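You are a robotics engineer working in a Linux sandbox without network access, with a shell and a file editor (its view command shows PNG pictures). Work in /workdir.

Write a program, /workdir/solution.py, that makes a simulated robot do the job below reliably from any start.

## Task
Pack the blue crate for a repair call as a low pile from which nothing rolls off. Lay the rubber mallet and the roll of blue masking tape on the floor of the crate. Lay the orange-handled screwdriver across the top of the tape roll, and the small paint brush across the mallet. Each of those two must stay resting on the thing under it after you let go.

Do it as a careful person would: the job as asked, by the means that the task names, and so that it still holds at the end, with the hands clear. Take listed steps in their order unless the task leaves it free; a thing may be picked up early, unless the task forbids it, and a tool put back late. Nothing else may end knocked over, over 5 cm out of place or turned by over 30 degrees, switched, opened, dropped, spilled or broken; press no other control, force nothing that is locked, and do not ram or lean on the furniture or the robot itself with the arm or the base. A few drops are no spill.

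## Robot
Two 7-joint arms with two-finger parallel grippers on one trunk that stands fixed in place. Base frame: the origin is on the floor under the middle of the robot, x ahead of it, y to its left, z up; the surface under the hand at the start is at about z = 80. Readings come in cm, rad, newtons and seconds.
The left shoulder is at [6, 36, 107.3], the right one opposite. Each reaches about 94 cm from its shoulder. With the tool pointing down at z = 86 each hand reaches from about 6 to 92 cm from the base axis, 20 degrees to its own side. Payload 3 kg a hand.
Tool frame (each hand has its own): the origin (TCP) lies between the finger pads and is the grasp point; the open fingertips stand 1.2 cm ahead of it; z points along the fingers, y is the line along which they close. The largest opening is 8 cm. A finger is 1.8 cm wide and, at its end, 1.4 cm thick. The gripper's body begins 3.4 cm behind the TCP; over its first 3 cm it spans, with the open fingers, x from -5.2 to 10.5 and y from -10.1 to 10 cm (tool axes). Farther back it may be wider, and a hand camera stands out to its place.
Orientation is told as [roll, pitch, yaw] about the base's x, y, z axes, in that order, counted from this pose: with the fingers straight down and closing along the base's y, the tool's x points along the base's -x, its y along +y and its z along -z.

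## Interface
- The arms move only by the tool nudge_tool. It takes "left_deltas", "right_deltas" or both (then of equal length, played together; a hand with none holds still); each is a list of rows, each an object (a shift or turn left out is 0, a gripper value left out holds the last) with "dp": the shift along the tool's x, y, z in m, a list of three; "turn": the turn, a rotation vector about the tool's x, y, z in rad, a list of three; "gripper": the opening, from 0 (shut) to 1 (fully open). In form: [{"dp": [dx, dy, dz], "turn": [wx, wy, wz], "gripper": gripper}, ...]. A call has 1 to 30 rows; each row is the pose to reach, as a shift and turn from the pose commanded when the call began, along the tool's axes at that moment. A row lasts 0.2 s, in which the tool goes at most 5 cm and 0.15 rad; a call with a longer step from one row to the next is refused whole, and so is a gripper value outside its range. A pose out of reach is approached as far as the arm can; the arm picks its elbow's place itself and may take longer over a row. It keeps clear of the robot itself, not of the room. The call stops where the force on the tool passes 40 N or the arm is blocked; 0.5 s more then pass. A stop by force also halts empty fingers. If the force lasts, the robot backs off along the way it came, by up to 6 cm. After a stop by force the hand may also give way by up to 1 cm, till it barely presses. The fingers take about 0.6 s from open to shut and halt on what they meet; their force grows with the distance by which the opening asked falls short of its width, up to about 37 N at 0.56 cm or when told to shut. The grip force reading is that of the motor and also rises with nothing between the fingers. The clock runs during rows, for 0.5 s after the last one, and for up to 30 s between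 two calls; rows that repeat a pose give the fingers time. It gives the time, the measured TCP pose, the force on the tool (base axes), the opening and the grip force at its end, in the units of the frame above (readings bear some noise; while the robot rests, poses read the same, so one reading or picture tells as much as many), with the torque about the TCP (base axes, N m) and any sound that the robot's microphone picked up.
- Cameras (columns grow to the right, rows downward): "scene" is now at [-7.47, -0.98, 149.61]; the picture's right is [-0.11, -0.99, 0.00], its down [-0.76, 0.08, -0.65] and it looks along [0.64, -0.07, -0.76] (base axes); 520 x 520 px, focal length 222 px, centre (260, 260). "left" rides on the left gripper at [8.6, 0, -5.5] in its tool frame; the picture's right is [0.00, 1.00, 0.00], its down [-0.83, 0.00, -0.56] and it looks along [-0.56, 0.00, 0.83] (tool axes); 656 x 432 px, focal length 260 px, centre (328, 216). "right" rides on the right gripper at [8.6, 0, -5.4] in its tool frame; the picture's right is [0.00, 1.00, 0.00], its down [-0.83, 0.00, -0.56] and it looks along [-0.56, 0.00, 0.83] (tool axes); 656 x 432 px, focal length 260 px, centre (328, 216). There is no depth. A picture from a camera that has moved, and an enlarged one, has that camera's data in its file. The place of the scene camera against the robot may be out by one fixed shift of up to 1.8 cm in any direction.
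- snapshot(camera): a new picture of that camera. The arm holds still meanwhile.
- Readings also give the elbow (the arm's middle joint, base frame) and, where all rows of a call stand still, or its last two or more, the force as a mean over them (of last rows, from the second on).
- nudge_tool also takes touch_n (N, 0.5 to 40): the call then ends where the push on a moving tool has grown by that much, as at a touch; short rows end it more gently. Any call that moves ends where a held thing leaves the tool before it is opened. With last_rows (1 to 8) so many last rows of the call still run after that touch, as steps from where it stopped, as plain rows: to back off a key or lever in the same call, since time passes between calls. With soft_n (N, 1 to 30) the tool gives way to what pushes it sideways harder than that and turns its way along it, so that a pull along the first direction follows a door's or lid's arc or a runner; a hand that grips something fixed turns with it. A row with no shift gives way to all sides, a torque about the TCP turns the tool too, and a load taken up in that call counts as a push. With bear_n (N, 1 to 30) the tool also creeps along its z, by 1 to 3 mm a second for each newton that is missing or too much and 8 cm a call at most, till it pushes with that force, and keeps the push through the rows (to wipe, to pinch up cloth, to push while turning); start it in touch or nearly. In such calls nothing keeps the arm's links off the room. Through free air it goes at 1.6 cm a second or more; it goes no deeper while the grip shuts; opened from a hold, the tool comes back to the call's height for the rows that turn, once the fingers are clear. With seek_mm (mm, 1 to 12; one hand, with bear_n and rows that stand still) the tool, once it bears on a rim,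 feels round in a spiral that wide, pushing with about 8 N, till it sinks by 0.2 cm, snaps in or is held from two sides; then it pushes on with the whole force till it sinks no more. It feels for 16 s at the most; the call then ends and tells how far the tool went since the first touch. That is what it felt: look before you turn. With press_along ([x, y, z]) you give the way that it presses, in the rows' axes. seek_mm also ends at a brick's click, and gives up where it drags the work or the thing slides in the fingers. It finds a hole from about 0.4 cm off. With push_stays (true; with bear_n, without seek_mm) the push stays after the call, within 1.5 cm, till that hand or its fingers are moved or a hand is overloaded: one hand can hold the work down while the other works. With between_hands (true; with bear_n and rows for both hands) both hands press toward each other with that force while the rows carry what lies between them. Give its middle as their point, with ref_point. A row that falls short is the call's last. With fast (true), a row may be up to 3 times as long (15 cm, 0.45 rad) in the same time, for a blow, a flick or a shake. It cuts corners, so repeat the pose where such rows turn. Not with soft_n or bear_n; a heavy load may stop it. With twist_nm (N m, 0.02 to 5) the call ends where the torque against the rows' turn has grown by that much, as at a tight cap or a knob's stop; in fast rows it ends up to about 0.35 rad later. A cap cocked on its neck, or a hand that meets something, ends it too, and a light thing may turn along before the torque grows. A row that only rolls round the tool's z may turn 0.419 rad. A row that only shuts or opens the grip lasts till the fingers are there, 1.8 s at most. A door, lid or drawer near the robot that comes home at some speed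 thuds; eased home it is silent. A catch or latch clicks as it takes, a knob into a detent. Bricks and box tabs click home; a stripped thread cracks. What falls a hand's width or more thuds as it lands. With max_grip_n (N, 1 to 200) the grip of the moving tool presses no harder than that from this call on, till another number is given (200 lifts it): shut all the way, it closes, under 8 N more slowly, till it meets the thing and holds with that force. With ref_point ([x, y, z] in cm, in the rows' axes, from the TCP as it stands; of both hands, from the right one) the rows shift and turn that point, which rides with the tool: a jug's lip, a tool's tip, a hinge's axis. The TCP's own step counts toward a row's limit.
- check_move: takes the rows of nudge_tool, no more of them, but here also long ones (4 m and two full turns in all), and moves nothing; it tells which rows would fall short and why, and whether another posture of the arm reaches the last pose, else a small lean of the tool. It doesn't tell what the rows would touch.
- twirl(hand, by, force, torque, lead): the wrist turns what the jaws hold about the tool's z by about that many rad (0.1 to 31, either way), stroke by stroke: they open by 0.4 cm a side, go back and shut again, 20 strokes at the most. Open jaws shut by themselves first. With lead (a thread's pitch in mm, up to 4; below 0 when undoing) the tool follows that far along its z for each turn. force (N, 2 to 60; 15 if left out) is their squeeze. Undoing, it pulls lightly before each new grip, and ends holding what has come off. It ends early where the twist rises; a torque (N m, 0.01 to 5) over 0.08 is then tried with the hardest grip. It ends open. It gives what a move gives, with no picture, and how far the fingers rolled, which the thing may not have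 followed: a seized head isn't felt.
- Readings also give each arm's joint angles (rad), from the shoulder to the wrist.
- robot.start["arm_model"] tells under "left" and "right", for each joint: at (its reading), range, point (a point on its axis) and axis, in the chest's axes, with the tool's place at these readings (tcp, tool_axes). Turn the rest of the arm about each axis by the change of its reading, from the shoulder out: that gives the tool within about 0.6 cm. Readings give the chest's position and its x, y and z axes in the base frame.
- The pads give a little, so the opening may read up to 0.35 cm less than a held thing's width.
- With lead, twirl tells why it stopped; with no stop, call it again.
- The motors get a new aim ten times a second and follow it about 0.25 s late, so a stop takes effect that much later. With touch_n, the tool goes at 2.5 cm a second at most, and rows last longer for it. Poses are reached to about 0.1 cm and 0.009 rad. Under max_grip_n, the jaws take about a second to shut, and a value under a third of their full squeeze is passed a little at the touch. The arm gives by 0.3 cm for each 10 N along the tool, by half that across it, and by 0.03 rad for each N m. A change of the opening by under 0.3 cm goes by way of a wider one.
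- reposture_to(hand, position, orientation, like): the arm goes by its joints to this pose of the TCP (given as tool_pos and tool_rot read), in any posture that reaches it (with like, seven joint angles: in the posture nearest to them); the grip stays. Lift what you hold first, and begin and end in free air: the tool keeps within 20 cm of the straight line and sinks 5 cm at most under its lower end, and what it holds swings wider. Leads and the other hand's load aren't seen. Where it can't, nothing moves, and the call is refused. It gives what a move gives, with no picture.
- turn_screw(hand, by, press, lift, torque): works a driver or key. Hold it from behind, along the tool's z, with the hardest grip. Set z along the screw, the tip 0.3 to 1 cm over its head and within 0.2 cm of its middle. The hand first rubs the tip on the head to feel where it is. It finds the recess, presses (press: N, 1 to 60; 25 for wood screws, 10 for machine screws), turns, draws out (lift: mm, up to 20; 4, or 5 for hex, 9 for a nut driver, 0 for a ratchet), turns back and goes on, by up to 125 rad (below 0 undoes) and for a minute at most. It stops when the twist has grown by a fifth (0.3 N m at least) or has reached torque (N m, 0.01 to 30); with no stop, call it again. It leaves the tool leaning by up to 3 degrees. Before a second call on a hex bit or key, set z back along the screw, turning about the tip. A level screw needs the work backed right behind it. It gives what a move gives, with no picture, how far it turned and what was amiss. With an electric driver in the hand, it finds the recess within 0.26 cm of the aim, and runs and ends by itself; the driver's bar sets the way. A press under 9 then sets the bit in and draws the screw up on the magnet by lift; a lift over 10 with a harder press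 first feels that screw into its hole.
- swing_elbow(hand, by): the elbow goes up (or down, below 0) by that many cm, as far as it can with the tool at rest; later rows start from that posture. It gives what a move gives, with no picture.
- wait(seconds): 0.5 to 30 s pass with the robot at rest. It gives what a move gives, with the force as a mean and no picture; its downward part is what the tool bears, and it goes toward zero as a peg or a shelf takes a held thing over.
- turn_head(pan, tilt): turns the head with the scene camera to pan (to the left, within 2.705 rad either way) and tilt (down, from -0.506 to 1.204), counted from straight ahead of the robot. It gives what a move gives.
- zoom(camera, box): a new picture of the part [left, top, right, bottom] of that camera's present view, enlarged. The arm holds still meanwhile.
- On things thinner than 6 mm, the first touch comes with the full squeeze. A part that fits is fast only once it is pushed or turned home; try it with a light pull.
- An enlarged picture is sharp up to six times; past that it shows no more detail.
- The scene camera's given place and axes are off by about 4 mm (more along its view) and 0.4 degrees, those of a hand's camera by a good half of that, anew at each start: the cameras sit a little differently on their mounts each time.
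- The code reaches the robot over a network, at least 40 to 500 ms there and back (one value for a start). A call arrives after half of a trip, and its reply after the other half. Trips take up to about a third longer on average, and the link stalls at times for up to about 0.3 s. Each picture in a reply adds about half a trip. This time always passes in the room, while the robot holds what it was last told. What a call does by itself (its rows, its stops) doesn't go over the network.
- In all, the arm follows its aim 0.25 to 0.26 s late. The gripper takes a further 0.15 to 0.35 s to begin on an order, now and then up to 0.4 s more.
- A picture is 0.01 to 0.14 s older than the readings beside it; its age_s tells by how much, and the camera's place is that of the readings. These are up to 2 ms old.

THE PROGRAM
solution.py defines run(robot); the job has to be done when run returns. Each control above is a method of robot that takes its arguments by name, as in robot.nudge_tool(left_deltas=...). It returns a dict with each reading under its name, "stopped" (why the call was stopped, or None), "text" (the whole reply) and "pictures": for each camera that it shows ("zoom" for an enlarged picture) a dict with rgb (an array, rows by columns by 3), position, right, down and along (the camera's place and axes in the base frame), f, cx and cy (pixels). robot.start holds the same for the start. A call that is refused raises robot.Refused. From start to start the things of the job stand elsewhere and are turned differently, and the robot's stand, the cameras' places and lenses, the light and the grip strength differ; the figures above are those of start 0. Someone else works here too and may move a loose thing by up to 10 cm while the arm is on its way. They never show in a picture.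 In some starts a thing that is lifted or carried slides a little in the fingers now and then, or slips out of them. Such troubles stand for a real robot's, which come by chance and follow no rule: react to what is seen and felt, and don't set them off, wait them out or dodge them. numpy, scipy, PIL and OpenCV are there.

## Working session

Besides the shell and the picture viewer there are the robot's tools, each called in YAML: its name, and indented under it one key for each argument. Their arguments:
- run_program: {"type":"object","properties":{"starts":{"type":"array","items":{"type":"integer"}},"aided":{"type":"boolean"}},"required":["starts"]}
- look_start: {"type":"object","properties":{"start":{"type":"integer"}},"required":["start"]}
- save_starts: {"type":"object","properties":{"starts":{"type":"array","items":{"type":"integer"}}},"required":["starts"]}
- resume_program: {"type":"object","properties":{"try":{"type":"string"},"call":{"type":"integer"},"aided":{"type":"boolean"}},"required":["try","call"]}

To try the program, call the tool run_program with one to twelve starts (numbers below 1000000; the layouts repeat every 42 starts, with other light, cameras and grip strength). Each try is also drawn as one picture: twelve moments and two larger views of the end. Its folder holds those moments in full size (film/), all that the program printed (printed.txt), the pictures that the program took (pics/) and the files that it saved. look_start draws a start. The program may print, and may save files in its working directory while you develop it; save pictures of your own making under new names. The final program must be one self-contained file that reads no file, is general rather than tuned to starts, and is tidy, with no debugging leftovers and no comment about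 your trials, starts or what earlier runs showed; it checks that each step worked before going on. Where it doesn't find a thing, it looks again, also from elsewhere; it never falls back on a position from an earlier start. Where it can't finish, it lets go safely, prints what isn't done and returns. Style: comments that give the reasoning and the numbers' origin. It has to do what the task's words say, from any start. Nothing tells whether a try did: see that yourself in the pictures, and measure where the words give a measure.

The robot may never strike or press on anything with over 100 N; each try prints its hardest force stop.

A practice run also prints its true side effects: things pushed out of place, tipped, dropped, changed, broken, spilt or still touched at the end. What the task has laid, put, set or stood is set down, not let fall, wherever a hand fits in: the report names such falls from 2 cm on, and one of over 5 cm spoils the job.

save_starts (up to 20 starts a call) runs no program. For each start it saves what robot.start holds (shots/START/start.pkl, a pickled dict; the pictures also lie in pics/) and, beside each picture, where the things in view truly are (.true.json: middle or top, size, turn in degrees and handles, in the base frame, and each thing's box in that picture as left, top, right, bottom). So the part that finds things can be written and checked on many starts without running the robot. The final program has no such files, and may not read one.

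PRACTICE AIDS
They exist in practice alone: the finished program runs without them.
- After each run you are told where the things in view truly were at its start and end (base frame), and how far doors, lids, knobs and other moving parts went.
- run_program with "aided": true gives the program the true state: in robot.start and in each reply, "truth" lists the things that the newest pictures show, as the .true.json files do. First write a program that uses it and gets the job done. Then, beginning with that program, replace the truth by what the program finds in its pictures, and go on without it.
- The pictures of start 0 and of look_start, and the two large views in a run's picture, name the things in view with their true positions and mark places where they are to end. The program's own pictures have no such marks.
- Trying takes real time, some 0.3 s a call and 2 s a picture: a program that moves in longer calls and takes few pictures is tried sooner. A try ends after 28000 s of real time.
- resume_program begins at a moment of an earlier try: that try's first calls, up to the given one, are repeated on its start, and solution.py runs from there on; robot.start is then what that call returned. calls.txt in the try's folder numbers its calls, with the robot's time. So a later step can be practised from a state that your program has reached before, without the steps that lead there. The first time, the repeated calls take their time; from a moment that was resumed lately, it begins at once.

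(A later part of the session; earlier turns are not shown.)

```bash
cd /workdir/dev; ls; cat build.sh; wc -l p*.py; cat p1_geom.py
```

```text
base.py
build.sh
cfg.py
data.py
drop.py
e1.py
e2.py
e3.py
e4.py
e5.py
e6.py
e7.py
e8.py
e9.py
ed.py
exp.py
hook.py
layout.py
m.png
m_scene.png
mont.py
o.png
p1_geom.py
p2_vision.py
p3_plan.py
p4_job.py
rp.py
slips.py
sol.py
summ.py
t1.py
t10.py
t11.py
t12.py
t13.py
t14.py
t15.py
t16.py
t17.py
t18.py
t19.py
t2.py
t20.py
t21.py
t22.py
t23.py
t24.py
t25.py
t3.py
t4.py
t5.py
t6.py
t7.py
t8.py
t9.py
util.py
viz.py
x1.py
cd /workdir; cat dev/p[1-9]_*.py > dev/sol.py; cat dev/sol.py $1 > solution.py
  253 p1_geom.py
  318 p2_vision.py
  648 p3_plan.py
  653 p4_job.py
 1872 total
"""Pack the crate: mallet and tape on its floor, screwdriver across the tape, brush across the mallet.

Lengths are in cm and angles in rad; a pose is a 4 x 4 matrix. Everything is found with the hand
cameras by fitting the things' shapes to the colours seen. Every carry is planned against the
arm's reach and the room, felt for with the wrist, and checked in a picture afterwards.
"""
import copy
import itertools
from collections import namedtuple

import cv2
import numpy as np
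from scipy import ndimage
from scipy.spatial.transform import Rotation

# ------------------------------------------------------------------------------------ geometry

TABLE_Z = 80.0
FLOOR_Z = 80.6                          # the crate's floor
RIM_Z = 95.0                            # the crate measures 40 x 30 x 15
CRATE_HALF = np.array([20.0, 15.0])
RIM_OUTER = np.array([19.65, 14.75])    # half sizes of the rim's light top face, as pictured
RIM_INNER = np.array([18.7, 13.8])
DOWN = np.diag([-1.0, 1.0, -1.0, 1.0])  # the tool's axes at zero roll, pitch and yaw


def pose(x=0.0, y=0.0, z=0.0, yaw=0.0, pitch=0.0, roll=0.0):
    """One pose, or a stack of them if the arguments are arrays. Pitch lowers the +x end."""
    x, y, z, yaw, pitch, roll = np.broadcast_arrays(x, y, z, yaw, pitch, roll)
    out = np.tile(np.eye(4), (x.size, 1, 1))
    out[:, :3, :3] = Rotation.from_euler('xyz', np.c_[roll.ravel(), pitch.ravel(), yaw.ravel()]).as_matrix()
    out[:, :3, 3] = np.c_[x.ravel(), y.ravel(), z.ravel()]
    return out.reshape(x.shape + (4, 4))


def combos(*values):
    """All combinations of the values, as one array for each argument."""
    return [v.ravel() for v in np.meshgrid(*values, indexing='ij')]


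def around(count):
    """So many angles, spread evenly over a full turn."""
    return np.arange(count) * 2 * np.pi / count


def inverse(frame):
    return np.linalg.inv(frame)


def apply(frame, points):
    """Points (M, 3) given in the frame, or in each of a stack of frames, in the outer frame."""
    return np.asarray(points, float) @ np.swapaxes(frame[..., :3, :3], -1, -2) + frame[..., None, :3, 3]


def shifted(frame, shift):
    out = frame.copy()
    out[..., :3, 3] += shift
    return out


def raised(frame, height):
    return shifted(frame, (0, 0, height))


def unit(v):
    return v / np.maximum(np.linalg.norm(v, axis=-1, keepdims=True), 1e-9)


def wrap(angle):
    return (angle + np.pi) % (2 * np.pi) - np.pi


def yaw_of(frame):
    return np.arctan2(frame[..., 1, 0], frame[..., 0, 0])


def pitch_of(frame):
    return -np.arcsin(np.clip(frame[..., 2, 0], -1, 1))


def tilt_of(frame):
    return np.arccos(np.clip(np.abs(frame[..., 2, 2]), 0, 1))


def gap(a, b):
    """Level distance between two poses."""
    return np.linalg.norm(a[..., :2, 3] - b[..., :2, 3], axis=-1)


def distance(a, b):
    return np.linalg.norm(a[..., :3, 3] - b[..., :3, 3], axis=-1)


def angle_between(a, b):
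    return np.arccos(np.clip((np.sum(a[..., :3, :3] * b[..., :3, :3], axis=(-1, -2)) - 1) / 2, -1, 1))


def blend(a, b, shares):
    """Poses on the straight way from a to b."""
    out = np.tile(a, (len(shares), 1, 1))
    turn = Rotation.from_matrix(a[:3, :3].T @ b[:3, :3]).as_rotvec()
    out[:, :3, :3] = a[:3, :3] @ Rotation.from_rotvec(np.outer(shares, turn)).as_matrix()
    return shifted(out, np.outer(shares, b[:3, 3] - a[:3, 3]))


def corners(xs, ys, zs):
    return np.array(list(itertools.product(xs, ys, zs)), float)


# -------------------------------------------------------------------------------------- things

# BACK is the blue of table and crate, SOLID any other colour, SHINY whatever bare metal may mirror.
BACK, DARK, PALE, YELLOW, ORANGE, SOLID, SHINY, ANY = range(8)


def rod(*stations, half_thickness=None):
    """Corner points of a convex piece along x from (x, half width) pairs; round unless flattened."""
    angles = around(16)
    return np.array([(x, w * np.cos(a), (half_thickness or w) * np.sin(a)) for x, w in stations for a in angles])


def disc(radius, z):
    angles = around(36)
    return np.c_[radius * np.cos(angles), radius * np.sin(angles), np.full(36, z)]


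class Thing:
    """A thing of the job: its shape and colours, measured in enlarged pictures, and where it is.

    Its frame sits on its long axis at half its length, with x toward the head, tip or bristles.
    """
    name = ''
    pieces = ()        # (colour, corner points) of convex pieces
    key = 0.0          # x of a boldly coloured spot on the axis, from which a search starts
    sure = 0.62        # a fit this good is not matched by the stators and clutter around
    height = 0.0       # of the frame over a flat surface that the thing lies on
    pitch = 0.0        # with which it lies there
    balance = 0.0      # x of its centre of mass
    bars = ()          # its plan as round-ended bars: (one end, other end, radius, top)
    bulky = 0          # so many of the first bars are in the way even of the hand that holds it
    holds = ()         # (x, y, z, yaw of the hand, width, cost); no cost: fit for dragging only
    rolls = (0.0,)     # sideways leans of the hand with which it can be held
    tips = (0.0, -0.5, 0.5, -1.0, 1.0)  # rolls at which it may come to lie against something
    same = pose()[None]  # turns that leave it as it is
    slide = 1.5        # how far it is taken to slide in the fingers, if a picture says so
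    spots = ()         # (x, y, top, half width) where a fingertip may stroke it
    rub = 0.0, 4.0     # x of the middle of its friction on the table, and how widely that is spread
    foot = None        # x and radius of the end on which it stands if it falls across the rim
    stroke_n = 4.0     # press with which the pads' friction drags it
    touch_n = 3.0      # push that tells that it is down

    def __init__(self):
        self.pose = None
        self.support = None  # the thing that it is to rest on
        balls = np.array([(*centre, 0.0, radius, top) for a, b, radius, top in self.bars
                          for centre in np.linspace(a, b, int(np.hypot(*np.subtract(a, b)) / 1.5) + 2)])
        self.balls, self.radii = balls[:, :3], balls[:, 3]
        self.underside = np.concatenate([ball[:3] + disc(ball[3], -ball[4])[::4] for ball in balls])

    def lying(self, x, y, yaw, surface=TABLE_Z):
        return pose(x, y, surface + self.height, yaw, self.pitch)

    def lowest(self, where):
        return apply(where, np.concatenate([piece for _, piece in self.pieces]))[..., 2].min(-1)

    def tipped(self, where):
        """The pose, and the same rolled up against something to either side, its lowest point staying."""
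        poses = where @ pose(roll=self.tips)
        return shifted(poses, np.outer(self.lowest(where) - self.lowest(poses), (0, 0, 1)))

    def heading(self, where):
        return yaw_of(where)

    def moved_from(self, before):
        """The level shift and turn that lead from an earlier pose to the present one."""
        return (pose(*self.pose[:2, 3], 0, self.heading(self.pose))
                @ inverse(pose(*before[:2, 3], 0, self.heading(before))))

    def astray(self, where):
        """The farthest that any part of it lies from where this pose would have it."""
        points = apply(where, self.balls)
        return np.linalg.norm(apply(self.moved_from(where), points) - points, axis=1).max()


class Mallet(Thing):
    name = 'mallet'
    pieces = ((DARK, rod((-5.05, 2.5), (-4.6, 2.8), (0, 2.9), (4.6, 2.8), (5.05, 2.5))[:, [1, 0, 2]] + [13.1, 0, 0]),
              *((colour, rod(*stations) * [1, 1, 0.8]) for colour, *stations in (  # the handle is oval
                  (YELLOW, (-2.8, 1.2), (10.25, 1.2)),
                  (YELLOW, (-6.4, 1.35), (-4.0, 1.42), (-2.8, 1.2)),
                  (DARK, (-15.0, 1.6), (-6.4, 1.4)),
                  (ANY, (-15.95, 1.2), (-15.0, 1.6)))))
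    key, height, pitch, balance = 3.0, 2.1, -0.06, 8.6
    bars = (((11.7, -3.8), (11.7, 3.8), 1.5, 2.6), ((14.5, -3.8), (14.5, 3.8), 1.5, 2.6),
            ((-14.5, 0), (-4, 0), 1.5, 1.3), ((-2.5, 0), (10, 0), 1.4, 1.0))
    bulky = 2
    # It is held by the shaft next to the head, near its centre of mass, best with the camera
    # over the handle. Beside a wall it can still be dragged by the head.
    holds = ((7.5, 0, 0.3, 0, 2.4, 0.0), (7.5, 0, 0.3, np.pi, 2.4, 1.5),
             (6.2, 0, 0.3, 0, 2.4, 0.7), (6.2, 0, 0.3, np.pi, 2.4, 2.0),
             *((13.1, y, 0.5, yaw, 5.7, None) for y in (-3.2, 3.2) for yaw in (-np.pi / 2, np.pi / 2)))
    rolls = (-0.24, -0.12, 0.0, 0.12, 0.24)
    slide = 0.1  # the fingers hide its head, so a picture cannot tell
    spots = (7.5, 0, 1.0, 1.2), (0, 0, 1.0, 1.2), (-9, 0, 1.2, 1.5), (-13.5, 0, 1.3, 1.6)
    rub, stroke_n = (8.6, 7.0), 10.0
    foot = 13.1, 2.9


class Tape(Thing):
    name = 'tape'
    # The tape is as blue as the table, so only the top of its card core is looked for.
    pieces = ((ANY, disc(3.8, 1.3)), (SOLID, disc(4.15, 1.25)))
    key, height, sure = 3.97, 1.25, 0.82
    bars = (((0, 0), (0, 0), 5.6, 1.25),)
    holds = ((0, 4.7, 0.3, 0, 1.8, 0.0), (0, 4.7, 0.3, np.pi, 1.8, 0.0))  # too wide to span: pinched by its wall
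    same = pose(yaw=around(24))
    spots = tuple((x, y, 1.25, 0.9) for x, y, _ in disc(4.7, 0)[::3])

    def heading(self, where):
        return 0.0


class Screwdriver(Thing):
    name = 'screwdriver'
    pieces = ((ORANGE, rod((-10.2, 0.6), (-9.7, 1.3), (-8.6, 1.65))),
              (DARK, rod((-8.6, 1.65), (-6.0, 1.7), (-2.4, 1.25))),
              (ORANGE, rod((-2.4, 1.25), (-0.6, 1.3), (0.0, 0.9))),
              (SOLID, rod((0.0, 0.3), (9.5, 0.3), (10.2, 0.1))))
    key, height, pitch, balance = -5.5, 1.3, 0.04, -2.2
    bars = (((-8.6, 0), (-1.5, 0), 1.7, 1.7), ((0, 0), (10, 0), 0.3, 0.3))
    holds = tuple((x, 0, z, yaw, width, cost) for yaw in (0, np.pi) for x, z, width, cost in (
        (-5.0, 0.4, 3.2, 0.0), (-7.0, 0.4, 3.3, 1.5), (-1.3, 0.3, 2.6, 1.5),
        *((x, 0.3, 0.55, cost) for x in (1.8, 4.5, 7.5) for cost in (None, 3.0 + x / 2))))
    tips, same = (0.0,), pose(roll=np.linspace(-0.16, 0.16, 5))
    spots = (-4.5, 0, 1.55, 1.6), (-7.0, 0, 1.6, 1.7), (3.5, 0, 0.3, 0.3), (7.0, 0, 0.3, 0.3)
    rub = -5.0, 4.0
    foot = -8.6, 1.6


class Brush(Thing):
    name = 'brush'
    pieces = ((PALE, rod((-7.7, 0.25), (-7.2, 0.78), (-5.8, 1.04), (-2.2, 0.72), half_thickness=0.45)),
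              (PALE, rod((-2.2, 0.68), (-0.1, 1.42), (1.25, 1.68), half_thickness=0.45)),
              (SHINY, rod((1.25, 1.72), (3.9, 1.72), half_thickness=0.55)),
              (DARK, rod((3.9, 1.7), (7.6, 1.8), half_thickness=0.5)))
    key, height, balance = 5.7, 0.6, 0.48  # on the mallet it stays level within 0.3 cm of this
    bars = (((-6.7, 0), (0, 0), 1.0, 0.6), ((1.0, 0), (6.3, 0), 1.85, 0.6))
    holds = tuple((x, 0, 0.85, yaw, width, cost) for yaw in (0, np.pi)
                  for x, width, cost in ((2.5, 3.5, 0.0), (-5.2, 2.0, 3.0)))
    spots = (0.5, 0, 0.5, 1.6), (2.5, 0, 0.6, 1.7), (-5.2, 0, 0.45, 1.0), (5.5, 0, 0.5, 1.8)
    touch_n = 1.5
```

```bash
cd /workdir/dev; cat p3_plan.py
```

```text
# ------------------------------------------------------------------------------------ planning

HOVER_Z = 99.5      # TCP height at which the hand is clear of the rim
RELEASE = 1.6       # by so much the fingers open to let go
HOOK_GAP = 2.6      # from the crate's wall to the TCP: half the shut fingers and 1.2 cm to spare
IMPOSSIBLE = 1000.0  # cost of what cannot be done; an easy move costs about 0 to 3
LONGEST_SPAN = 71.3  # shoulder to wrist; the stretched arm measures 71.9
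LEAST_BEND = 0.17    # forearm to tool; with less the wrist nears its singular, straight pose
TWIST_RANGE = (-3.648, 2.077)  # of the last joint

# The hand as balls (x, y, z, radius) in the tool's frame: body, side box, camera, last link, knob.
HAND = np.array([
    *((x, y, z, 0) for x, z in ((-2.1, -3.5), (2.1, -3.5), (-2.6, -9), (2.6, -9)) for y in np.linspace(-9.8, 9.8, 7)),
    *((x, y, -6, 0) for x in (-2.6, 2.6) for y in (-10.1, 10.1)),
    *((x, y, z, 0) for x, z in ((-5.2, -4.9), (-5.2, -8.8)) for y in (-1.6, 1.6)),
    *((x, y, z, 0) for x, z in ((8.7, -5.3), (10.6, -6.4), (9.5, -8.5)) for y in (-1.6, 1.6)), (6, 0, -8, 1.5),
    (0, 0, -14, 4.7), (0, 0, -20.7, 5.2), (0, -7.5, -13, 2), (0, 7.5, -13, 2)])


def finger_points(opening):
    """Points in the tool's frame, for each opening: the eight corners of the fingertips, four of the
    knuckles, and three on the way along which the fingers shut."""
    tip, knuckle = corners((-0.9, 0.9), (0, 1.4), (1.2,)), corners((-1.0, 1.0), (2.0,), (-1.0,))
    points = np.r_[tip, tip * [1, -1, 1], knuckle, knuckle * [1, -1, 1], [(0, 0, 1.2)] * 3]
    sides = np.repeat([1, -1, 1, -1, 0.5, 0, -0.5], [4, 4, 2, 2, 1, 1, 1])[:, None] * [0, 0.5, 0]
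    return points + np.asarray(opening)[..., None, None] * sides


def posture(side, tools):
    """The arm (side: 1 left, -1 right) at these tool poses, elbow up, from its link lengths.

    Returns shoulder-to-wrist span, the wrist's bend and twist, and balls that cover the forearm.
    """
    shoulder = np.array([6.0, 36.0 * side, 107.3])
    across, along = tools[..., :3, 0], tools[..., :3, 2]
    flange = tools[..., :3, 3] - 20.7 * along
    forearm = unit(flange - shoulder)
    for _ in range(5):  # the wrist sits 8.8 cm beside the tool's axis, toward the forearm
        inward = unit(np.sum(forearm * along, -1, keepdims=True) * along - forearm)
        wrist = flange + 8.8 * inward
        span = np.linalg.norm(wrist - shoulder, axis=-1, keepdims=True)
        line = (wrist - shoulder) / span
        up = unit([0, 0, 1] - line[..., 2:] * line)
        drop = np.arccos(np.clip((span ** 2 + 39.28 ** 2 - 32.66 ** 2) / (2 * 39.28 * span), -1, 1)) + 0.211
        forearm = np.cos(drop) * line - np.sin(drop) * up
    bend = np.arcsin(np.clip(-np.sum(along * (np.sin(drop) * line + np.cos(drop) * up), -1), -1, 1))
    twist = side * np.arctan2(np.sum(np.cross(across, inward) * along, -1), np.sum(across * inward, -1))
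    middle = np.mean(TWIST_RANGE)
    inner = side * np.cross(inward, along)  # the wrist's housing stands out to this side
    balls = [wrist - back * forearm + out * inner for back, out in ((0, 0), (0, 8), (9, 8), (18, 4), (28, 0))]
    return span[..., 0], bend, middle + wrap(twist - middle), np.stack(balls, -2), np.array([5.5, 5.3, 4.0, 5.5, 6.5])


def turn_between(side, a, b):
    """About how far the hand turns from a to b, going the way round that keeps the last joint in its range."""
    bearings = [np.arctan2(tool[..., 1, 3] - 36.0 * side, tool[..., 0, 3] - 6.0) for tool in (a, b)]
    return side * (posture(side, b)[2] - posture(side, a)[2]) + bearings[1] - bearings[0]


def strain(value, least, easy):
    """A cost that is 0 from `easy` on, 1 at `least` and impossible beyond."""
    x = np.maximum(0, (easy - value) / (easy - least))
    return np.where(x > 1, IMPOSSIBLE * x, x * x)


def prism_distance(level, above):
    """Distance to an upright prism from the level distance to its outline and the height over its top."""
    return np.hypot(np.maximum(level, 0), np.maximum(above, 0)) + np.minimum(np.maximum(level, above), 0)


def bar_distance(points, bar):
    a, b, radius, _ = bar
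    dx, dy = points[..., 0] - a[0], points[..., 1] - a[1]
    ux, uy = b[:2] - a[:2]
    t = np.clip((dx * ux + dy * uy) / (ux * ux + uy * uy + 1e-9), 0, 1)
    return np.hypot(dx - t * ux, dy - t * uy) - radius


def bars_at(bars, where):
    """A thing's bars in the base frame."""
    out = []
    for a, b, radius, top in bars:
        a, b = apply(where, [(*a, 0), (*b, 0)])
        out.append((a, b, radius, max(a[2], b[2]) + top))
    return out


def apart(thing, other):
    """Level clearance between two things."""
    points = apply(thing.pose, thing.balls)
    return min((bar_distance(points, bar) - thing.radii).min() for bar in bars_at(other.bars, other.pose))


def hover_over(tools, height=HOVER_Z):
    out = tools.copy()
    out[..., 2, 3] = np.maximum(out[..., 2, 3], height)
    return out


def cheapest(costs, *arrays):
    """For each index on the first of three axes: the least cost and what belongs to it in each array."""
    at = np.arange(len(costs)), *np.unravel_index(costs.reshape(len(costs), -1).argmin(1), costs.shape[1:])
    return [a[at] for a in (costs, *arrays)]


class Grasps:
    """The ways to hold a thing: the tool's pose in its frame, the width gripped, and a cost."""

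    def __init__(self, thing):
        hold, pitch, roll = combos(np.arange(len(thing.holds)), np.linspace(-0.84, 0.84, 15), thing.rolls)
        x, y, z, yaw, self.width, cost = np.array(thing.holds, float)[hold].T
        # Most things lie a little aslant; taking that out lets a plain grasp be upright.
        self.tool = pose(x, y, z, pitch=-thing.pitch) @ pose(yaw=yaw, pitch=pitch, roll=roll) @ DOWN
        self.firm = ~np.isnan(cost)
        self.plain = np.isin(np.round(np.abs(pitch), 2), (0.0, 0.36)) & (roll == 0)
        self.cost = np.where(self.firm, cost, 2.0) + 3 * pitch ** 2 + 12 * roll ** 2
        body = apply(self.tool, HAND[:, :3])  # leaning far, it would meet the thing itself
        free = [prism_distance(bar_distance(body, bar), body[..., 2] - bar[3]) for bar in bars_at(thing.bars, pose())]
        self.cost += strain((np.min(free, 0) - HAND[:, 3]).min(-1), 0.0, 1.0)


class Room:
    """What is known of table, pile, crate and things, and what it costs to work among them."""

    def __init__(self):
        self.things = self.mallet, self.tape, self.screwdriver, self.brush = Mallet(), Tape(), Screwdriver(), Brush()
        self.screwdriver.support, self.brush.support = self.tape, self.mallet
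        self.grasps = {thing: Grasps(thing) for thing in self.things}
        self.crate = None
        self.near = self.right = self.left = self.pile_end = None
        self.pile_front = np.inf
        self.failures = []  # tool poses at which something went wrong

    def in_crate(self, points):
        return (np.abs(apply(inverse(self.crate), points)[..., :2]) < RIM_INNER).all(-1)

    def holds(self, thing):
        return thing.pose is not None and self.in_crate(thing.pose[None, :3, 3])[0]

    def move_crate(self, where):
        for thing in filter(self.holds, self.things):
            thing.pose = where @ inverse(self.crate) @ thing.pose
        self.crate = where

    def surface(self, where):
        return np.where(self.in_crate(where[..., None, :3, 3])[..., 0], FLOOR_Z, TABLE_Z)

    def flat(self, thing, where):
        return thing.lying(*where[:2, 3], yaw_of(where), self.surface(where))

    def lies_flat(self, thing, where):
        return where[2, 3] < self.surface(where) + thing.height + 1.0 and tilt_of(where) < 0.17

    def can_slide(self, thing):
        """Not if it is up on the rim or leans on it."""
        return thing.pose[2, 3] < FLOOR_Z + 6.0

    def rest(self, thing, where, others):
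        """How the thing would rest at this place and heading: with its centre of mass as low as the
        surface and those of the others that lie flat there allow."""
        surface, flat = self.surface(where), self.flat(thing, where)
        points, ground = apply(flat, thing.balls), np.zeros(len(thing.balls))
        for other in others:
            if self.lies_flat(other, other.pose):
                for bar in bars_at(other.bars, other.pose):
                    ground = np.maximum(ground, (bar_distance(points, bar) < -0.3) * (bar[3] - 0.3 - surface))
        slopes = np.linspace(-0.6, 0.6, 25)
        lifts = (ground + np.outer(slopes, thing.balls[:, 0] - thing.balance)).max(1)
        k = np.argmin(lifts + 1.5 * np.abs(slopes))  # within 1.5 cm of balance it is taken to lie level
        return raised(flat, lifts[k]) @ pose(thing.balance, pitch=slopes[k]) @ pose(-thing.balance)

    def wall_distance(self, points, inside):
        """Distance to the crate for points (N, M, 3) that belong inside or outside it (N)."""
        uv = np.abs(apply(inverse(self.crate), points)[..., :2])
        outer = prism_distance(*np.moveaxis(uv - CRATE_HALF, -1, 0))
        level = np.where(inside[..., None], (RIM_INNER - uv).min(-1), outer)
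        return prism_distance(level, points[..., 2] - RIM_Z)

    def pile_distance(self, points):
        return prism_distance(self.pile_front - points[..., 0], self.pile_end - points[..., 1])

    def edge_distance(self, points):
        x, y = points[..., 0], points[..., 1]
        return np.minimum(x - self.near, np.minimum(y - self.right, self.left - y))

    def edge_cost(self, thing, poses):
        """A thing that rolls or slips near the table's edge is lost; they bounce up to 20 cm far."""
        centres = apply(poses, [(thing.balance, 0, 0)])[..., 0, :]
        return 6 * strain(self.edge_distance(centres), 0.0, 20.0) * (self.surface(poses) == TABLE_Z)

    def known(self, but=None):
        return [thing for thing in self.things if thing is not but and thing.pose is not None]

    def others(self, thing):
        """Bars of all that is in the way of work on this thing: its support is not, but for its bulk."""
        bars = []
        for other in self.known(but=thing):
            supports = other is thing.support and self.holds(other)
            bars += bars_at(other.bars[:other.bulky] if supports else other.bars, other.pose)
        return bars

    def clearance(self, side, tools, opening, bars):
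        """How near forearm, hand and fingers come to crate, pile, table and the bars, at each tool pose."""
        balls, radii = posture(side, tools)[3:]
        body = np.concatenate([balls, apply(tools, HAND[:, :3])], -2)
        points = np.concatenate([body, apply(tools, finger_points(opening))], -2)
        free = np.minimum(self.wall_distance(points, self.in_crate(tools[:, :3, 3])), self.pile_distance(points))
        for bar in bars:  # loose things are seen from close by and give way, so they may come nearer
            free = np.minimum(free, prism_distance(bar_distance(points, bar), points[..., 2] - bar[3]) + 0.4)
        of_body, of_fingers = np.split(free, [body.shape[1]], axis=1)
        of_body = np.minimum(of_body, body[..., 2] - self.surface(tools)[:, None]) - np.r_[radii, HAND[:, 3]]
        return np.minimum(of_body.min(1), of_fingers.min(1))

    def hand_cost(self, side, tools, opening, bars, slack=0.0):
        """Cost of coming straight down to these tool poses: reach, wrist limits and clearance.

        With a slack of 1 the limits keep almost no margin for error.
        """
        span, bend, twist = posture(side, np.array([tools, hover_over(tools)]))[:3]
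        twist_left = np.minimum(twist.min(0) - TWIST_RANGE[0], TWIST_RANGE[1] - twist.max(0))
        cost = (strain(-span.max(0), -LONGEST_SPAN - 0.45 * slack, -69.0)
                + strain(bend.min(0), LEAST_BEND - 0.05 * slack, 0.45)
                + strain(twist_left, 0.2 - 0.1 * slack, 0.6))
        for failure in self.failures:  # so that the next try differs
            cost += 2.0 * (gap(tools, failure) < 1.5) * (1 + (angle_between(tools, failure) < 0.2))
        some = cost < IMPOSSIBLE  # clearance is dear to compute
        free = self.clearance(side, tools[some], np.broadcast_to(opening, some.shape)[some], bars)
        cost[some] += 3 * strain(free, 0.8 - 0.6 * slack, 2.5)
        return cost

    def free_space(self, thing, poses, bars, thin=0.0):
        """Level clearance of the thing at these poses from crate, pile, the bars and the table's edge.

        Its parts with a radius under `thin` are left out.
        """
        points = apply(poses, thing.balls)
        inside = self.in_crate(poses[..., None, :3, 3])[..., 0]
        free = np.minimum(self.wall_distance(points, inside), self.pile_distance(points))
        for bar in bars:
            free = np.minimum(free, bar_distance(points, bar))
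        free = np.where(inside[..., None], free, np.minimum(free, self.edge_distance(points) + 1.0))
        return (free - thing.radii)[..., thing.radii > thin].min(-1)

    def picks(self, side, thing, where, which, ends=None):
        """The best pick for each chosen grasp (and pose of the thing, if there are several), with
        little turning from there to the tool poses `ends`.

        Returns cost, tool pose, opening, and the thing's pose once the fingers have shut.
        """
        grasps = self.grasps[thing]
        width = grasps.width[which, None, None]
        frames = (where[..., None, :, :] @ thing.same)[..., None, :, :]
        tools = frames @ grasps.tool[which, None, None]
        # Beside a wall the open hand may come down off centre; shutting then draws the thing over.
        aside = np.array([0.0, -1.0, 1.0])
        draw = (aside * (3.3 - width / 2))[..., None] * tools[..., :3, 1]
        tools, frames = (shifted(np.broadcast_to(f, draw.shape[:3] + (4, 4)), draw) for f in (tools, frames))
        opening = np.broadcast_to(np.where(aside == 0, np.minimum(width + 2.6, 8.0), 8.0), draw.shape[:3])
        # A leaning hand is drawn back until its lowest fingertip clears the surface.
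        lowest = apply(tools, finger_points(opening)[..., :8, :])[..., 2].min(-1)
        back = np.maximum(0, self.surface(tools) + 0.25 - lowest) / -tools[..., 2, 2]
        tools = shifted(tools, -back[..., None] * tools[..., :3, 2])
        bars = self.others(thing) + (bars_at(thing.bars[:thing.bulky], where) if where.ndim == 2 else [])
        cost = np.empty(draw.shape[:3])
        for firm in (True, False):  # a hold for dragging may be on the bulk itself
            rows = grasps.firm[which] == firm
            cost[rows] = self.hand_cost(side, tools[rows], opening[rows], bars if firm else self.others(thing))
        cost += 3 * strain(-back, -0.7, 0.0) + 3 * np.abs(aside) + 2 * tilt_of(tools) ** 2
        if ends is not None:
            cost += 0.5 * np.abs(turn_between(side, tools, ends[:, None, None]))
        return cheapest(cost, tools, opening, frames)

    def places(self, side, thing, goals, goal_costs, held, width, slack=0.0, now=None, loyalty=0.0):
        """The best set-down for each hold (the tool in the thing's frame): cost, tool pose, thing's pose.
< truncated lines 275-375 >
    """The screwdriver over the tape's middle in any direction. With that middle under x = -3 its handle
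    beds in the near side of the ring and its shaft on the far side, tip 4 degrees down."""
    yaw = around(48)
    return pose(*tape[:2, 3], FLOOR_Z + 2.5 + 1.15, yaw, 0.07) @ pose(3.0), np.zeros(len(yaw))


def top_goals(room, thing, mallet, tape):
    """The goals of screwdriver or brush that have room, with mallet and tape at these poses."""
    mallet_bars, tape_bars = bars_at(room.mallet.bars, mallet), bars_at(room.tape.bars, tape)
    goals, costs = brush_goals(mallet)
    bars = tape_bars + mallet_bars[:room.mallet.bulky]
    if thing is room.brush and room.holds(room.screwdriver):
        bars += bars_at(room.screwdriver.bars, room.screwdriver.pose)
    costs = costs + 4 * strain(room.free_space(room.brush, goals, bars), 0.3, 2.0)
    if thing is room.screwdriver:  # it must leave room for the brush
        brushes = np.argsort(costs)[:4]
        bars = mallet_bars + [bar for k in brushes for bar in bars_at(room.brush.bars, goals[k])]
        goals, costs = screwdriver_goals(tape)
        costs = costs + 4 * strain(room.free_space(thing, goals, bars), 0.3, 2.0)
    keep = costs <= max(costs.min(), IMPOSSIBLE - 1)
    return goals[keep], costs[keep]


def goals_for(room, thing, mirror, laid):
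    """Poses in which the thing may end, and their costs, given the things laid so far."""
    if thing.support is None:
        return floor_goal(room, thing, mirror)[None], np.zeros(1)
    bases = (base.pose if base in laid and base.pose is not None else floor_goal(room, base, mirror)
             for base in (room.mallet, room.tape))
    return top_goals(room, thing, *bases)


# A carry ends in the crate or, with a stop, somewhere from where that can be done. A stroke moves
# a thing without a grasp, and a haul moves the crate.
Carry = namedtuple('Carry', 'cost side tool opening gripped width firm stop')
Stroke = namedtuple('Stroke', 'cost side start end result')
Haul = namedtuple('Haul', 'cost side start shift')
SIDES = (1, -1)


def plan_carry(room, thing, goals, goal_costs):
    """The cheapest way to take the thing straight to one of the goals, and the cost of placing alone."""
    grasps = room.grasps[thing]
    firm = np.flatnonzero(grasps.firm)
    plans, placing = [], np.inf
    for side in SIDES:
        place, ends, _ = room.places(side, thing, goals, goal_costs, grasps.tool[firm], grasps.width[firm])
        place += grasps.cost[firm]
        pick, tools, openings, frames = room.picks(side, thing, thing.pose, firm, ends)
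        cost = pick + place
        k = np.argmin(cost)
        plans.append(Carry(cost[k], side, tools[k], openings[k], frames[k], grasps.width[firm[k]], True, None))
        placing = min(placing, place.min())
    return min(plans, key=lambda plan: plan.cost), placing


def plan_stopover(room, thing, goals, goal_costs, stops, inside_cost=0.0):
    """The cheapest way to lift or drag the thing to a stop from which either arm can take it on, or None."""
    grasps = room.grasps[thing]
    firm = np.flatnonzero(grasps.firm)
    onward = np.full(len(stops), np.inf)
    for side in SIDES:
        place = room.places(side, thing, goals, goal_costs, grasps.tool[firm], grasps.width[firm])[0]
        place = np.minimum(place, 12.0) + grasps.cost[firm]  # what blocks the goal now may be gone by then
        for k in np.argsort(place)[:3] if len(stops) else ():
            onward = np.minimum(onward, place[k] + room.picks(side, thing, stops, np.full(len(stops), firm[k]))[0])
    turns = np.abs(wrap(yaw_of(stops) - yaw_of(thing.pose)))
    onward = 2 * onward + 0.04 * gap(stops, thing.pose) + 0.4 * turns  # doubled, as a stop is for making it easy
    onward += inside_cost * (room.surface(stops) > TABLE_Z) + room.edge_cost(thing, stops)
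    stops, turns, onward = (a[onward < IMPOSSIBLE] for a in (stops, turns, onward))
    plans, others = [], room.others(thing)
    for side in SIDES if len(stops) else ():
        pick, tools, openings, frames = room.picks(side, thing, thing.pose, np.arange(len(grasps.cost)))
        pick += grasps.cost
        order = np.argsort(pick)[:np.sum(pick < IMPOSSIBLE)]
        for k in (*order[grasps.firm[order]][:12], *order[~grasps.firm[order]][:8 * room.can_slide(thing)]):
            held = inverse(frames[k]) @ tools[k]
            carry = Carry(pick[k], side, tools[k], openings[k], frames[k], grasps.width[k], grasps.firm[k], None)
            if grasps.firm[k]:
                cost, _, stop = room.places(side, thing, stops, onward, held[None], grasps.width[k])
                plans.append(carry._replace(cost=pick[k] + cost[0], stop=stop[0]))
                continue
            # A drag needs a free straight way, for the thing and for the hand.
            ends = stops @ inverse(room.flat(thing, thing.pose)) @ frames[k]
            cost = onward + room.hand_cost(side, ends @ held, openings[k], others) + strain(-turns, -0.6, 0.0)
            for j in np.argsort(cost)[:8]:
                way = blend(frames[k], ends[j], np.linspace(0, 1, 12))
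                if (cost[j] < IMPOSSIBLE and is_free(room, thing, way, others)
                        and room.hand_cost(side, way @ held, grasps.width[k], others).max() < IMPOSSIBLE):
                    plans.append(carry._replace(cost=pick[k] + cost[j], stop=ends[j]))
                    break
    return min(plans, key=lambda plan: plan.cost, default=None)


def is_free(room, thing, way, bars, thin=0.0):
    """Whether the thing can slide through these poses: never tighter than 1 cm, or than at first."""
    free = room.free_space(thing, way, bars, thin)
    return free.min() > min(1.0, free[0] - 0.2)


def awkwardness(room, side, thing, poses):
    """By how many cm the best plain grasp lacks reach or room, for each pose of the thing."""
    grasps = room.grasps[thing]
    plain = (thing.same[::3, None] if thing is room.tape else np.eye(4)) @ grasps.tool[grasps.plain]
    tools = poses[:, None] @ plain.reshape(-1, 4, 4)
    width, cost = (np.resize(a[grasps.plain], tools.shape[:2]).ravel() for a in (grasps.width, grasps.cost))
    free = room.clearance(side, tools.reshape(-1, 4, 4), width + 2.6, room.others(thing))
    lack = np.maximum(0, posture(side, hover_over(tools))[0].ravel() - 68.0) + np.maximum(0, 2.0 - free) + 0.5 * cost
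    return lack.reshape(len(poses), -1).min(1)


def pushed(thing, where, spots, shifts, spread):
    """The poses through which the thing goes as each of these spots of it is pushed by its shift.

    It yields by sliding and turning, in the shares that the spread of its friction sets.
    """
    way = [np.tile(where, (len(spots), 1, 1))]
    for _ in range(4):
        middle = apply(way[-1], [(thing.rub[0], 0, 0)])[:, 0]
        lever = (apply(way[-1], spots[:, None])[:, 0] - middle) * [1, 1, 0]
        turn = np.cross(lever, shifts / 4) / (spread ** 2 + (lever ** 2).sum(1))[:, None]
        way.append(pose(*(middle + shifts / 4 - np.cross(turn, lever)).T, turn[:, 2]) @ pose(*-middle.T) @ way[-1])
    return np.stack(way, 1)


def stroking_hands():
    """Poses of the shut hand at the start and end of a stroke, lowest point at the origin, and their costs.

    It may lean any way, and straighten up as it goes.
    """
    yaw, toward, lean, ease = combos(around(16), around(16), np.linspace(0, 0.84, 8), (1.0, 0.7))
    hands = [pose(yaw=toward, pitch=-angle) @ pose(yaw=yaw - toward) @ DOWN for angle in (lean, lean * ease)]
    for hand in hands:
        tip = np.c_[np.clip(-hand[:, 2, :2] / 0.2, -1, 1) * [0.9, 1.4], np.full(len(hand), 1.2)]
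        hand[:, :3, 3] = -np.einsum('nij,nj->ni', hand[:, :3, :3], tip)
    return *hands, 2 * lean ** 2 + (1 - ease)


def plan_stroke(room, thing):
    """The cheapest stroke of the shut fingertips that brings the thing nearer or off a wall, or None.

    Set on the table behind the thing they rake it along surely; on top of it they need friction.
    """
    if not room.can_slide(thing):
        return None
    side = 1 if thing.pose[1, 3] > 0 else -1
    index, turn, length, on_top = combos(np.arange(len(thing.spots)), around(16), (3.8, 7.0), (False, True))
    x, y, top, half = np.array(thing.spots)[index].T
    across = np.abs(np.sin(turn)) if thing is not room.tape else (x * np.cos(turn) + y * np.sin(turn) > 4.6) * 1.0
    spread = np.full(len(index), thing.rub[1])
    fit = (across > 0.67) | on_top & (thing is not room.tape)
    if thing is room.screwdriver:  # its rubber sticks to the table: from the top it only rolls, onto its next flat
        fit &= ~on_top | (across > 0.99) & (length < 4.0) & (half > 1.0)
        spread[on_top] = np.inf
    surface, bearing = room.surface(thing.pose), yaw_of(thing.pose) + turn
    direction = np.c_[np.cos(bearing), np.sin(bearing), 0 * bearing]
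    ways = pushed(thing, room.flat(thing, thing.pose), np.c_[x, y, top], direction * length[:, None], spread)
    others, bulk = room.others(thing), bars_at(thing.bars[:thing.bulky], thing.pose)
    free = [k for k in np.flatnonzero(fit) if is_free(room, thing, ways[k], others, thin=0.5)]
    lack = awkwardness(room, side, thing, np.r_[ways[free, -1], thing.pose[None]])
    prices = 0.7 * lack[:-1] + (on_top * (3.0 - across))[free]
    prices += room.edge_cost(thing, ways[free, -1]) - room.edge_cost(thing, thing.pose)
    starts, ends, hand_costs = stroking_hands()
    best = Stroke(IMPOSSIBLE, *[None] * 4)
    # At the very end of its reach the hand may come down short of the best spot on top.
    options = [(price + 3 * short, k, short) for price, after, k in zip(prices, lack, free) if after < lack[-1] - 0.4
               for short in ((0.0, 0.7, 1.4) if on_top[k] else (0.0,))]
    for price, k, short in sorted(options):
        if price >= best.cost:
            break
        behind = 0.2 + 0.7 * across[k] - short if on_top[k] else (half[k] + 1.9) / across[k]
        spot = apply(thing.pose, [(x[k], y[k], 0)])[0] - behind * direction[k]
        spot[2] = spot[2] + top[k] - 0.3 if on_top[k] else surface + 0.4
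        tools = shifted(starts, spot), shifted(ends, spot + (length[k] + behind / 2) * direction[k])
        cost = price + hand_costs + room.hand_cost(side, tools[0], 0.0, others + bulk, 0.8)
        some = np.argsort(cost)[:300]
        cost = cost[some] + room.hand_cost(side, tools[1][some], 0.0, others, 0.8)
        if cost.min() < best.cost:
            best = Stroke(cost.min(), side, *(tool[some[cost.argmin()]] for tool in tools), ways[k, -1])
    return best if best.cost < IMPOSSIBLE else None


def plan_move(room, thing, goals, goal_costs, ready=True):
    """The next move for this thing, or None: the plain carry if it is easy, else the cheapest of all ways.

    Unless the pile is ready for it, it is only taken out of the crate.
    """
    best = plan_carry(room, thing, goals, goal_costs)[0] if ready else None
    planners = ((lambda: plan_stopover(room, thing, goals, goal_costs, room.stops(thing), 0.0 if ready else 10.0), 3.0),
                (lambda: plan_stroke(room, thing), 10.0))
    for planner, surcharge in planners:  # for the further moves that must follow
        if cost_of(best) > max(9.0, surcharge + 3.0):
            plan = planner()
            if cost_of(plan) + surcharge < cost_of(best):
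                best = plan._replace(cost=plan.cost + surcharge)
    return best if cost_of(best) < IMPOSSIBLE else None


def cost_of(plan):
    return IMPOSSIBLE if plan is None else min(plan.cost, IMPOSSIBLE)


def blocker(room, thing, plan, replan):
    """The nearest neighbour, if the thing would be much easier to get at without its neighbours."""
    near = {other: other.pose for other in room.known(but=thing) if apart(thing, other) < 12.0}
    if cost_of(plan) < 20.0 or not near:
        return None
    nearest = min(near, key=lambda other: apart(thing, other))
    for other in near:
        other.pose = None
    unhindered = cost_of(replan())
    for other, where in near.items():
        other.pose = where
    return nearest if unhindered + 12.0 < cost_of(plan) else None


def plan_haul(room, shift):
    """How to slide the crate by this shift, or None if it would meet something or hang far over an edge.

    The shut fingertips hook inside the wall that goes first, in line with the middle, so it trails straight.
    """
    end = shifted(room.crate, shift)
    to_edge = room.edge_distance(np.array([room.crate, end])[:, :3, 3])
    to_pile = room.pile_distance(apply(end, corners(*np.outer(CRATE_HALF, (-1, 1)), (0,))))
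    if to_edge[1] < min(to_edge[0] - 1.0, 12.0) or to_pile.min() < 1.5:
        return None
    for thing in itertools.filterfalse(room.holds, room.known()):
        way = blend(thing.pose, shifted(thing.pose, -shift), np.linspace(0, 1, 12))  # as the crate sees it
        free = (room.wall_distance(apply(way, thing.balls), np.array(False)) - thing.radii).min(1)
        if free.min() < min(1.0, free[0] - 0.2):
            return None
    along = np.abs(unit(shift) @ room.crate[:3, :2])
    hook = room.crate[:3, 3] + unit(shift) / (along / (RIM_INNER - HOOK_GAP)).max()
    hands = pose(*hook[:2], RIM_Z - 1.0, around(24)) @ DOWN
    costs = {side: sum(room.hand_cost(side, hover_over(shifted(hands, share * shift)), 0.0, []) for share in (0, 1))
             for side in SIDES}
    return min((Haul(cost.min(), side, hands[cost.argmin()], shift) for side, cost in costs.items()), key=cost_of)


def plan_making_room(room, thing, plan, replan):
    """A haul that can be undone again, if the thing would be much easier to get at after it."""
    crate, best, least = room.crate, None, cost_of(plan) - 15.0
    if cost_of(plan) < 20.0 or room.holds(thing):
        return None
    for length, bearing in itertools.product((10.0, 17.0, 24.0), around(12)):
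        shift = length * np.array([np.cos(bearing), np.sin(bearing), 0.0])
        haul = plan_haul(room, shift)
        cost = cost_of(haul) + 0.2 * length
        if cost < min(least, 20.0):
            room.move_crate(shifted(crate, shift))
            cost += cost_of(plan_haul(room, -shift)) + cost_of(replan())
            room.move_crate(crate)
            if cost < least:
                best, least = haul, cost
    return best


def best_mirror(room):
    """Of the floor plan's four mirror images, the one that is easiest to fill."""
    found = [thing.pose for thing in room.things]
    totals = {}
    for mirror in itertools.product((-1, 1), repeat=2):
        totals[mirror] = 0.0
        for done, thing in enumerate(room.things):
            goals, costs = goals_for(room, thing, mirror, room.things[:done])
            direct, placing = plan_carry(room, thing, goals, costs)
            totals[mirror] += min(direct.cost, 8.0 + placing) + placing
            thing.pose = goals[np.argmin(costs)]
        for thing, where in zip(room.things, found):
            thing.pose = where
    return min(totals, key=totals.get)
```

```bash
cd /workdir/dev; sed -n 272,378p p3_plan.py
```

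```text
    def places(self, side, thing, goals, goal_costs, held, width, slack=0.0, now=None, loyalty=0.0):
        """The best set-down for each hold (the tool in the thing's frame): cost, tool pose, thing's pose.

        `loyalty` is the cost of each radian and each 10 cm from the tool pose `now`.
        """
        frames = goals[:, None] @ thing.same
        tools = frames @ held[:, None, None]
        cost = self.hand_cost(side, tools, np.reshape(width + RELEASE, (-1, 1, 1)), self.others(thing), slack)
        cost += goal_costs[:, None] + 2 * tilt_of(tools) ** 2
        if thing is self.screwdriver:  # leaning sideways, a fingertip would come down before the handle
            cost += strain(-np.abs(tools[..., 2, 1]), -0.1, 0.0)
        if now is not None:
            turn = np.maximum(angle_between(now, tools), np.abs(turn_between(side, now, tools)))
            cost += loyalty * (turn + gap(now, tools) / 10)
        return cheapest(cost, tools, np.broadcast_to(frames, tools.shape))

    def spots(self, spacing, margin):
        """Points on the table and the crate's floor, up to `margin` from the table's edge, short of the pile."""
        x, y = combos(np.arange(self.near + margin, self.pile_front + 8, spacing),
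                      np.arange(self.right + margin, self.left - margin, spacing))
        points = np.c_[x, y, 0 * x]
        points[:, 2] = np.where(self.in_crate(points), FLOOR_Z, TABLE_Z)
        return points[self.pile_distance(points) > 0]

    def stops(self, thing, avoiding=None):
        """Free poses in which the thing could be put down for a while; if it is to make way for
        another, on the table and a hand's width from that."""
        spots = self.spots(4.0, 3.0)
        index, turn = combos(np.arange(len(spots)), around(1 if thing is self.tape else 12))
        x, y, z = spots[index].T
        stops = thing.lying(x, y, yaw_of(thing.pose) + turn, z)
        bars = [(a, b, radius + 8.0 * (other is avoiding), top)
                for other in self.known(but=thing) for a, b, radius, top in bars_at(other.bars, other.pose)]
        return stops[(self.free_space(thing, stops, bars) > 2.5) & ((z == TABLE_Z) | (avoiding is None))]

    def ceiling(self):
        """The highest point on the table, but for the pile. A thing that is lost may lie on the rim;
        the mallet may lean on it, and then stands up to z = 108."""
        tops = [bar[3] for thing in self.known() for bar in bars_at(thing.bars, thing.pose)]
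        lost = [108.0 if thing is self.mallet else RIM_Z + 4.0 for thing in self.things if thing.pose is None]
        return max([RIM_Z, *tops, *lost])

    def ground(self, points, radii, carried):
        """The top of what lies within 2.5 cm of under each ball. Flat things are taken to be anywhere."""
        uv = np.abs(apply(inverse(self.crate), points)[..., :2])
        wall = np.maximum((RIM_INNER - uv).min(-1), prism_distance(*np.moveaxis(uv - CRATE_HALF, -1, 0)))
        top = np.where(wall < radii + 2.5, RIM_Z, TABLE_Z + 2.0)
        for other in self.known(but=carried):
            for bar in bars_at(other.bars, other.pose):
                top = np.maximum(top, (bar_distance(points, bar) < radii + 2.5) * bar[3])
        return top

    def free_path(self, side, start, end, carried=None, held=None):
        """Tool poses from start to end, in reach and off the pile. The empty hand goes over everything;
        a carried thing rises only where it must, so that it never has far to fall."""
        turns = Rotation.from_matrix((np.array([start, end]) @ DOWN)[:, :3, :3])
        headings = 2 * np.arctan2(*turns.as_quat()[:, 2:].T)
        leans = (Rotation.from_rotvec(np.outer(-headings, (0, 0, 1))) * turns).as_rotvec()
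        shoulder, turn = np.array([6.0, 36.0 * side]), turn_between(side, start, end)
        turn += wrap(headings[1] - headings[0] - turn)
        share = np.linspace(0, 1, int(max(gap(start, end) / 2, abs(turn) / 0.06)) + 2)
        position = start[:3, 3] + np.outer(share, end[:3, 3] - start[:3, 3])
        lean = leans[0] + np.outer(share, leans[1] - leans[0])
        load = apply(inverse(held), carried.underside) if carried else np.zeros((0, 3))
        body = np.r_[HAND[:, :3], finger_points(8.0), load]
        radii = np.pad(HAND[:, 3], (0, len(body) - len(HAND)))
        for _ in range(40):
            tools = pose(*position.T, headings[0] + share * turn)
            tools[:, :3, :3] = tools[:, :3, :3] @ Rotation.from_rotvec(lean).as_matrix()
            tools = tools @ DOWN
            span, bend = posture(side, tools)[:2]
            points = apply(tools, body)
            ground = self.ground(points, radii, carried) if carried else self.ceiling()
            height = position[:, 2] + (ground + 2.5 + radii - points[..., 2]).max(1)
            height = np.maximum.accumulate(np.maximum(height, np.r_[height[1:], 0]))  # up a step early, and staying up
            position[:, 2] = np.maximum(position[:, 2], height)
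            position[:, 0] -= np.maximum(0, (points[..., 0] + radii).max(1) + 3.0 - self.pile_front)
            position[:, :2] -= unit(position[:, :2] - shoulder) * np.maximum(0, span - LONGEST_SPAN)[:, None]
            lean *= 1 - 0.5 * np.clip(LEAST_BEND + 0.03 - bend, 0, 0.2)[:, None]
            if np.abs(position - tools[:, :3, 3]).max() < 0.05 and bend.min() > LEAST_BEND + 0.02:
                break
        return tools


def floor_goal(room, thing, mirror):
    """The mallet lies 21 degrees off the long walls, head near one end, and the tape in the corner left
    free. That leaves about 2 cm round all four things and the hand."""
    u, v = mirror
    if thing is room.tape:
        return room.crate @ thing.lying(8.0 * u, 2.5 * v, 0.0, 0.0)
    return room.crate @ thing.lying(-0.4 * u, -4.0 * v, np.arctan2(v * np.sin(0.37), -u * np.cos(0.37)), 0.0)


BRUSH_RISE = 1.38  # from the shaft's axis to that of the brush on it


def brush_goals(mallet):
    """The brush square across the shaft, either way round, and a cost that favours the mallet's middle."""
    x, yaw = combos(np.arange(-1.0, 5.1, 1.0), (-np.pi / 2, np.pi / 2))
    return mallet @ pose(x, 0, BRUSH_RISE, yaw) @ pose(-Brush.balance), 0.08 * x ** 2


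def screwdriver_goals(tape):
    """The screwdriver over the tape's middle in any direction. With that middle under x = -3 its handle
    beds in the near side of the ring and its shaft on the far side, tip 4 degrees down."""
    yaw = around(48)
```

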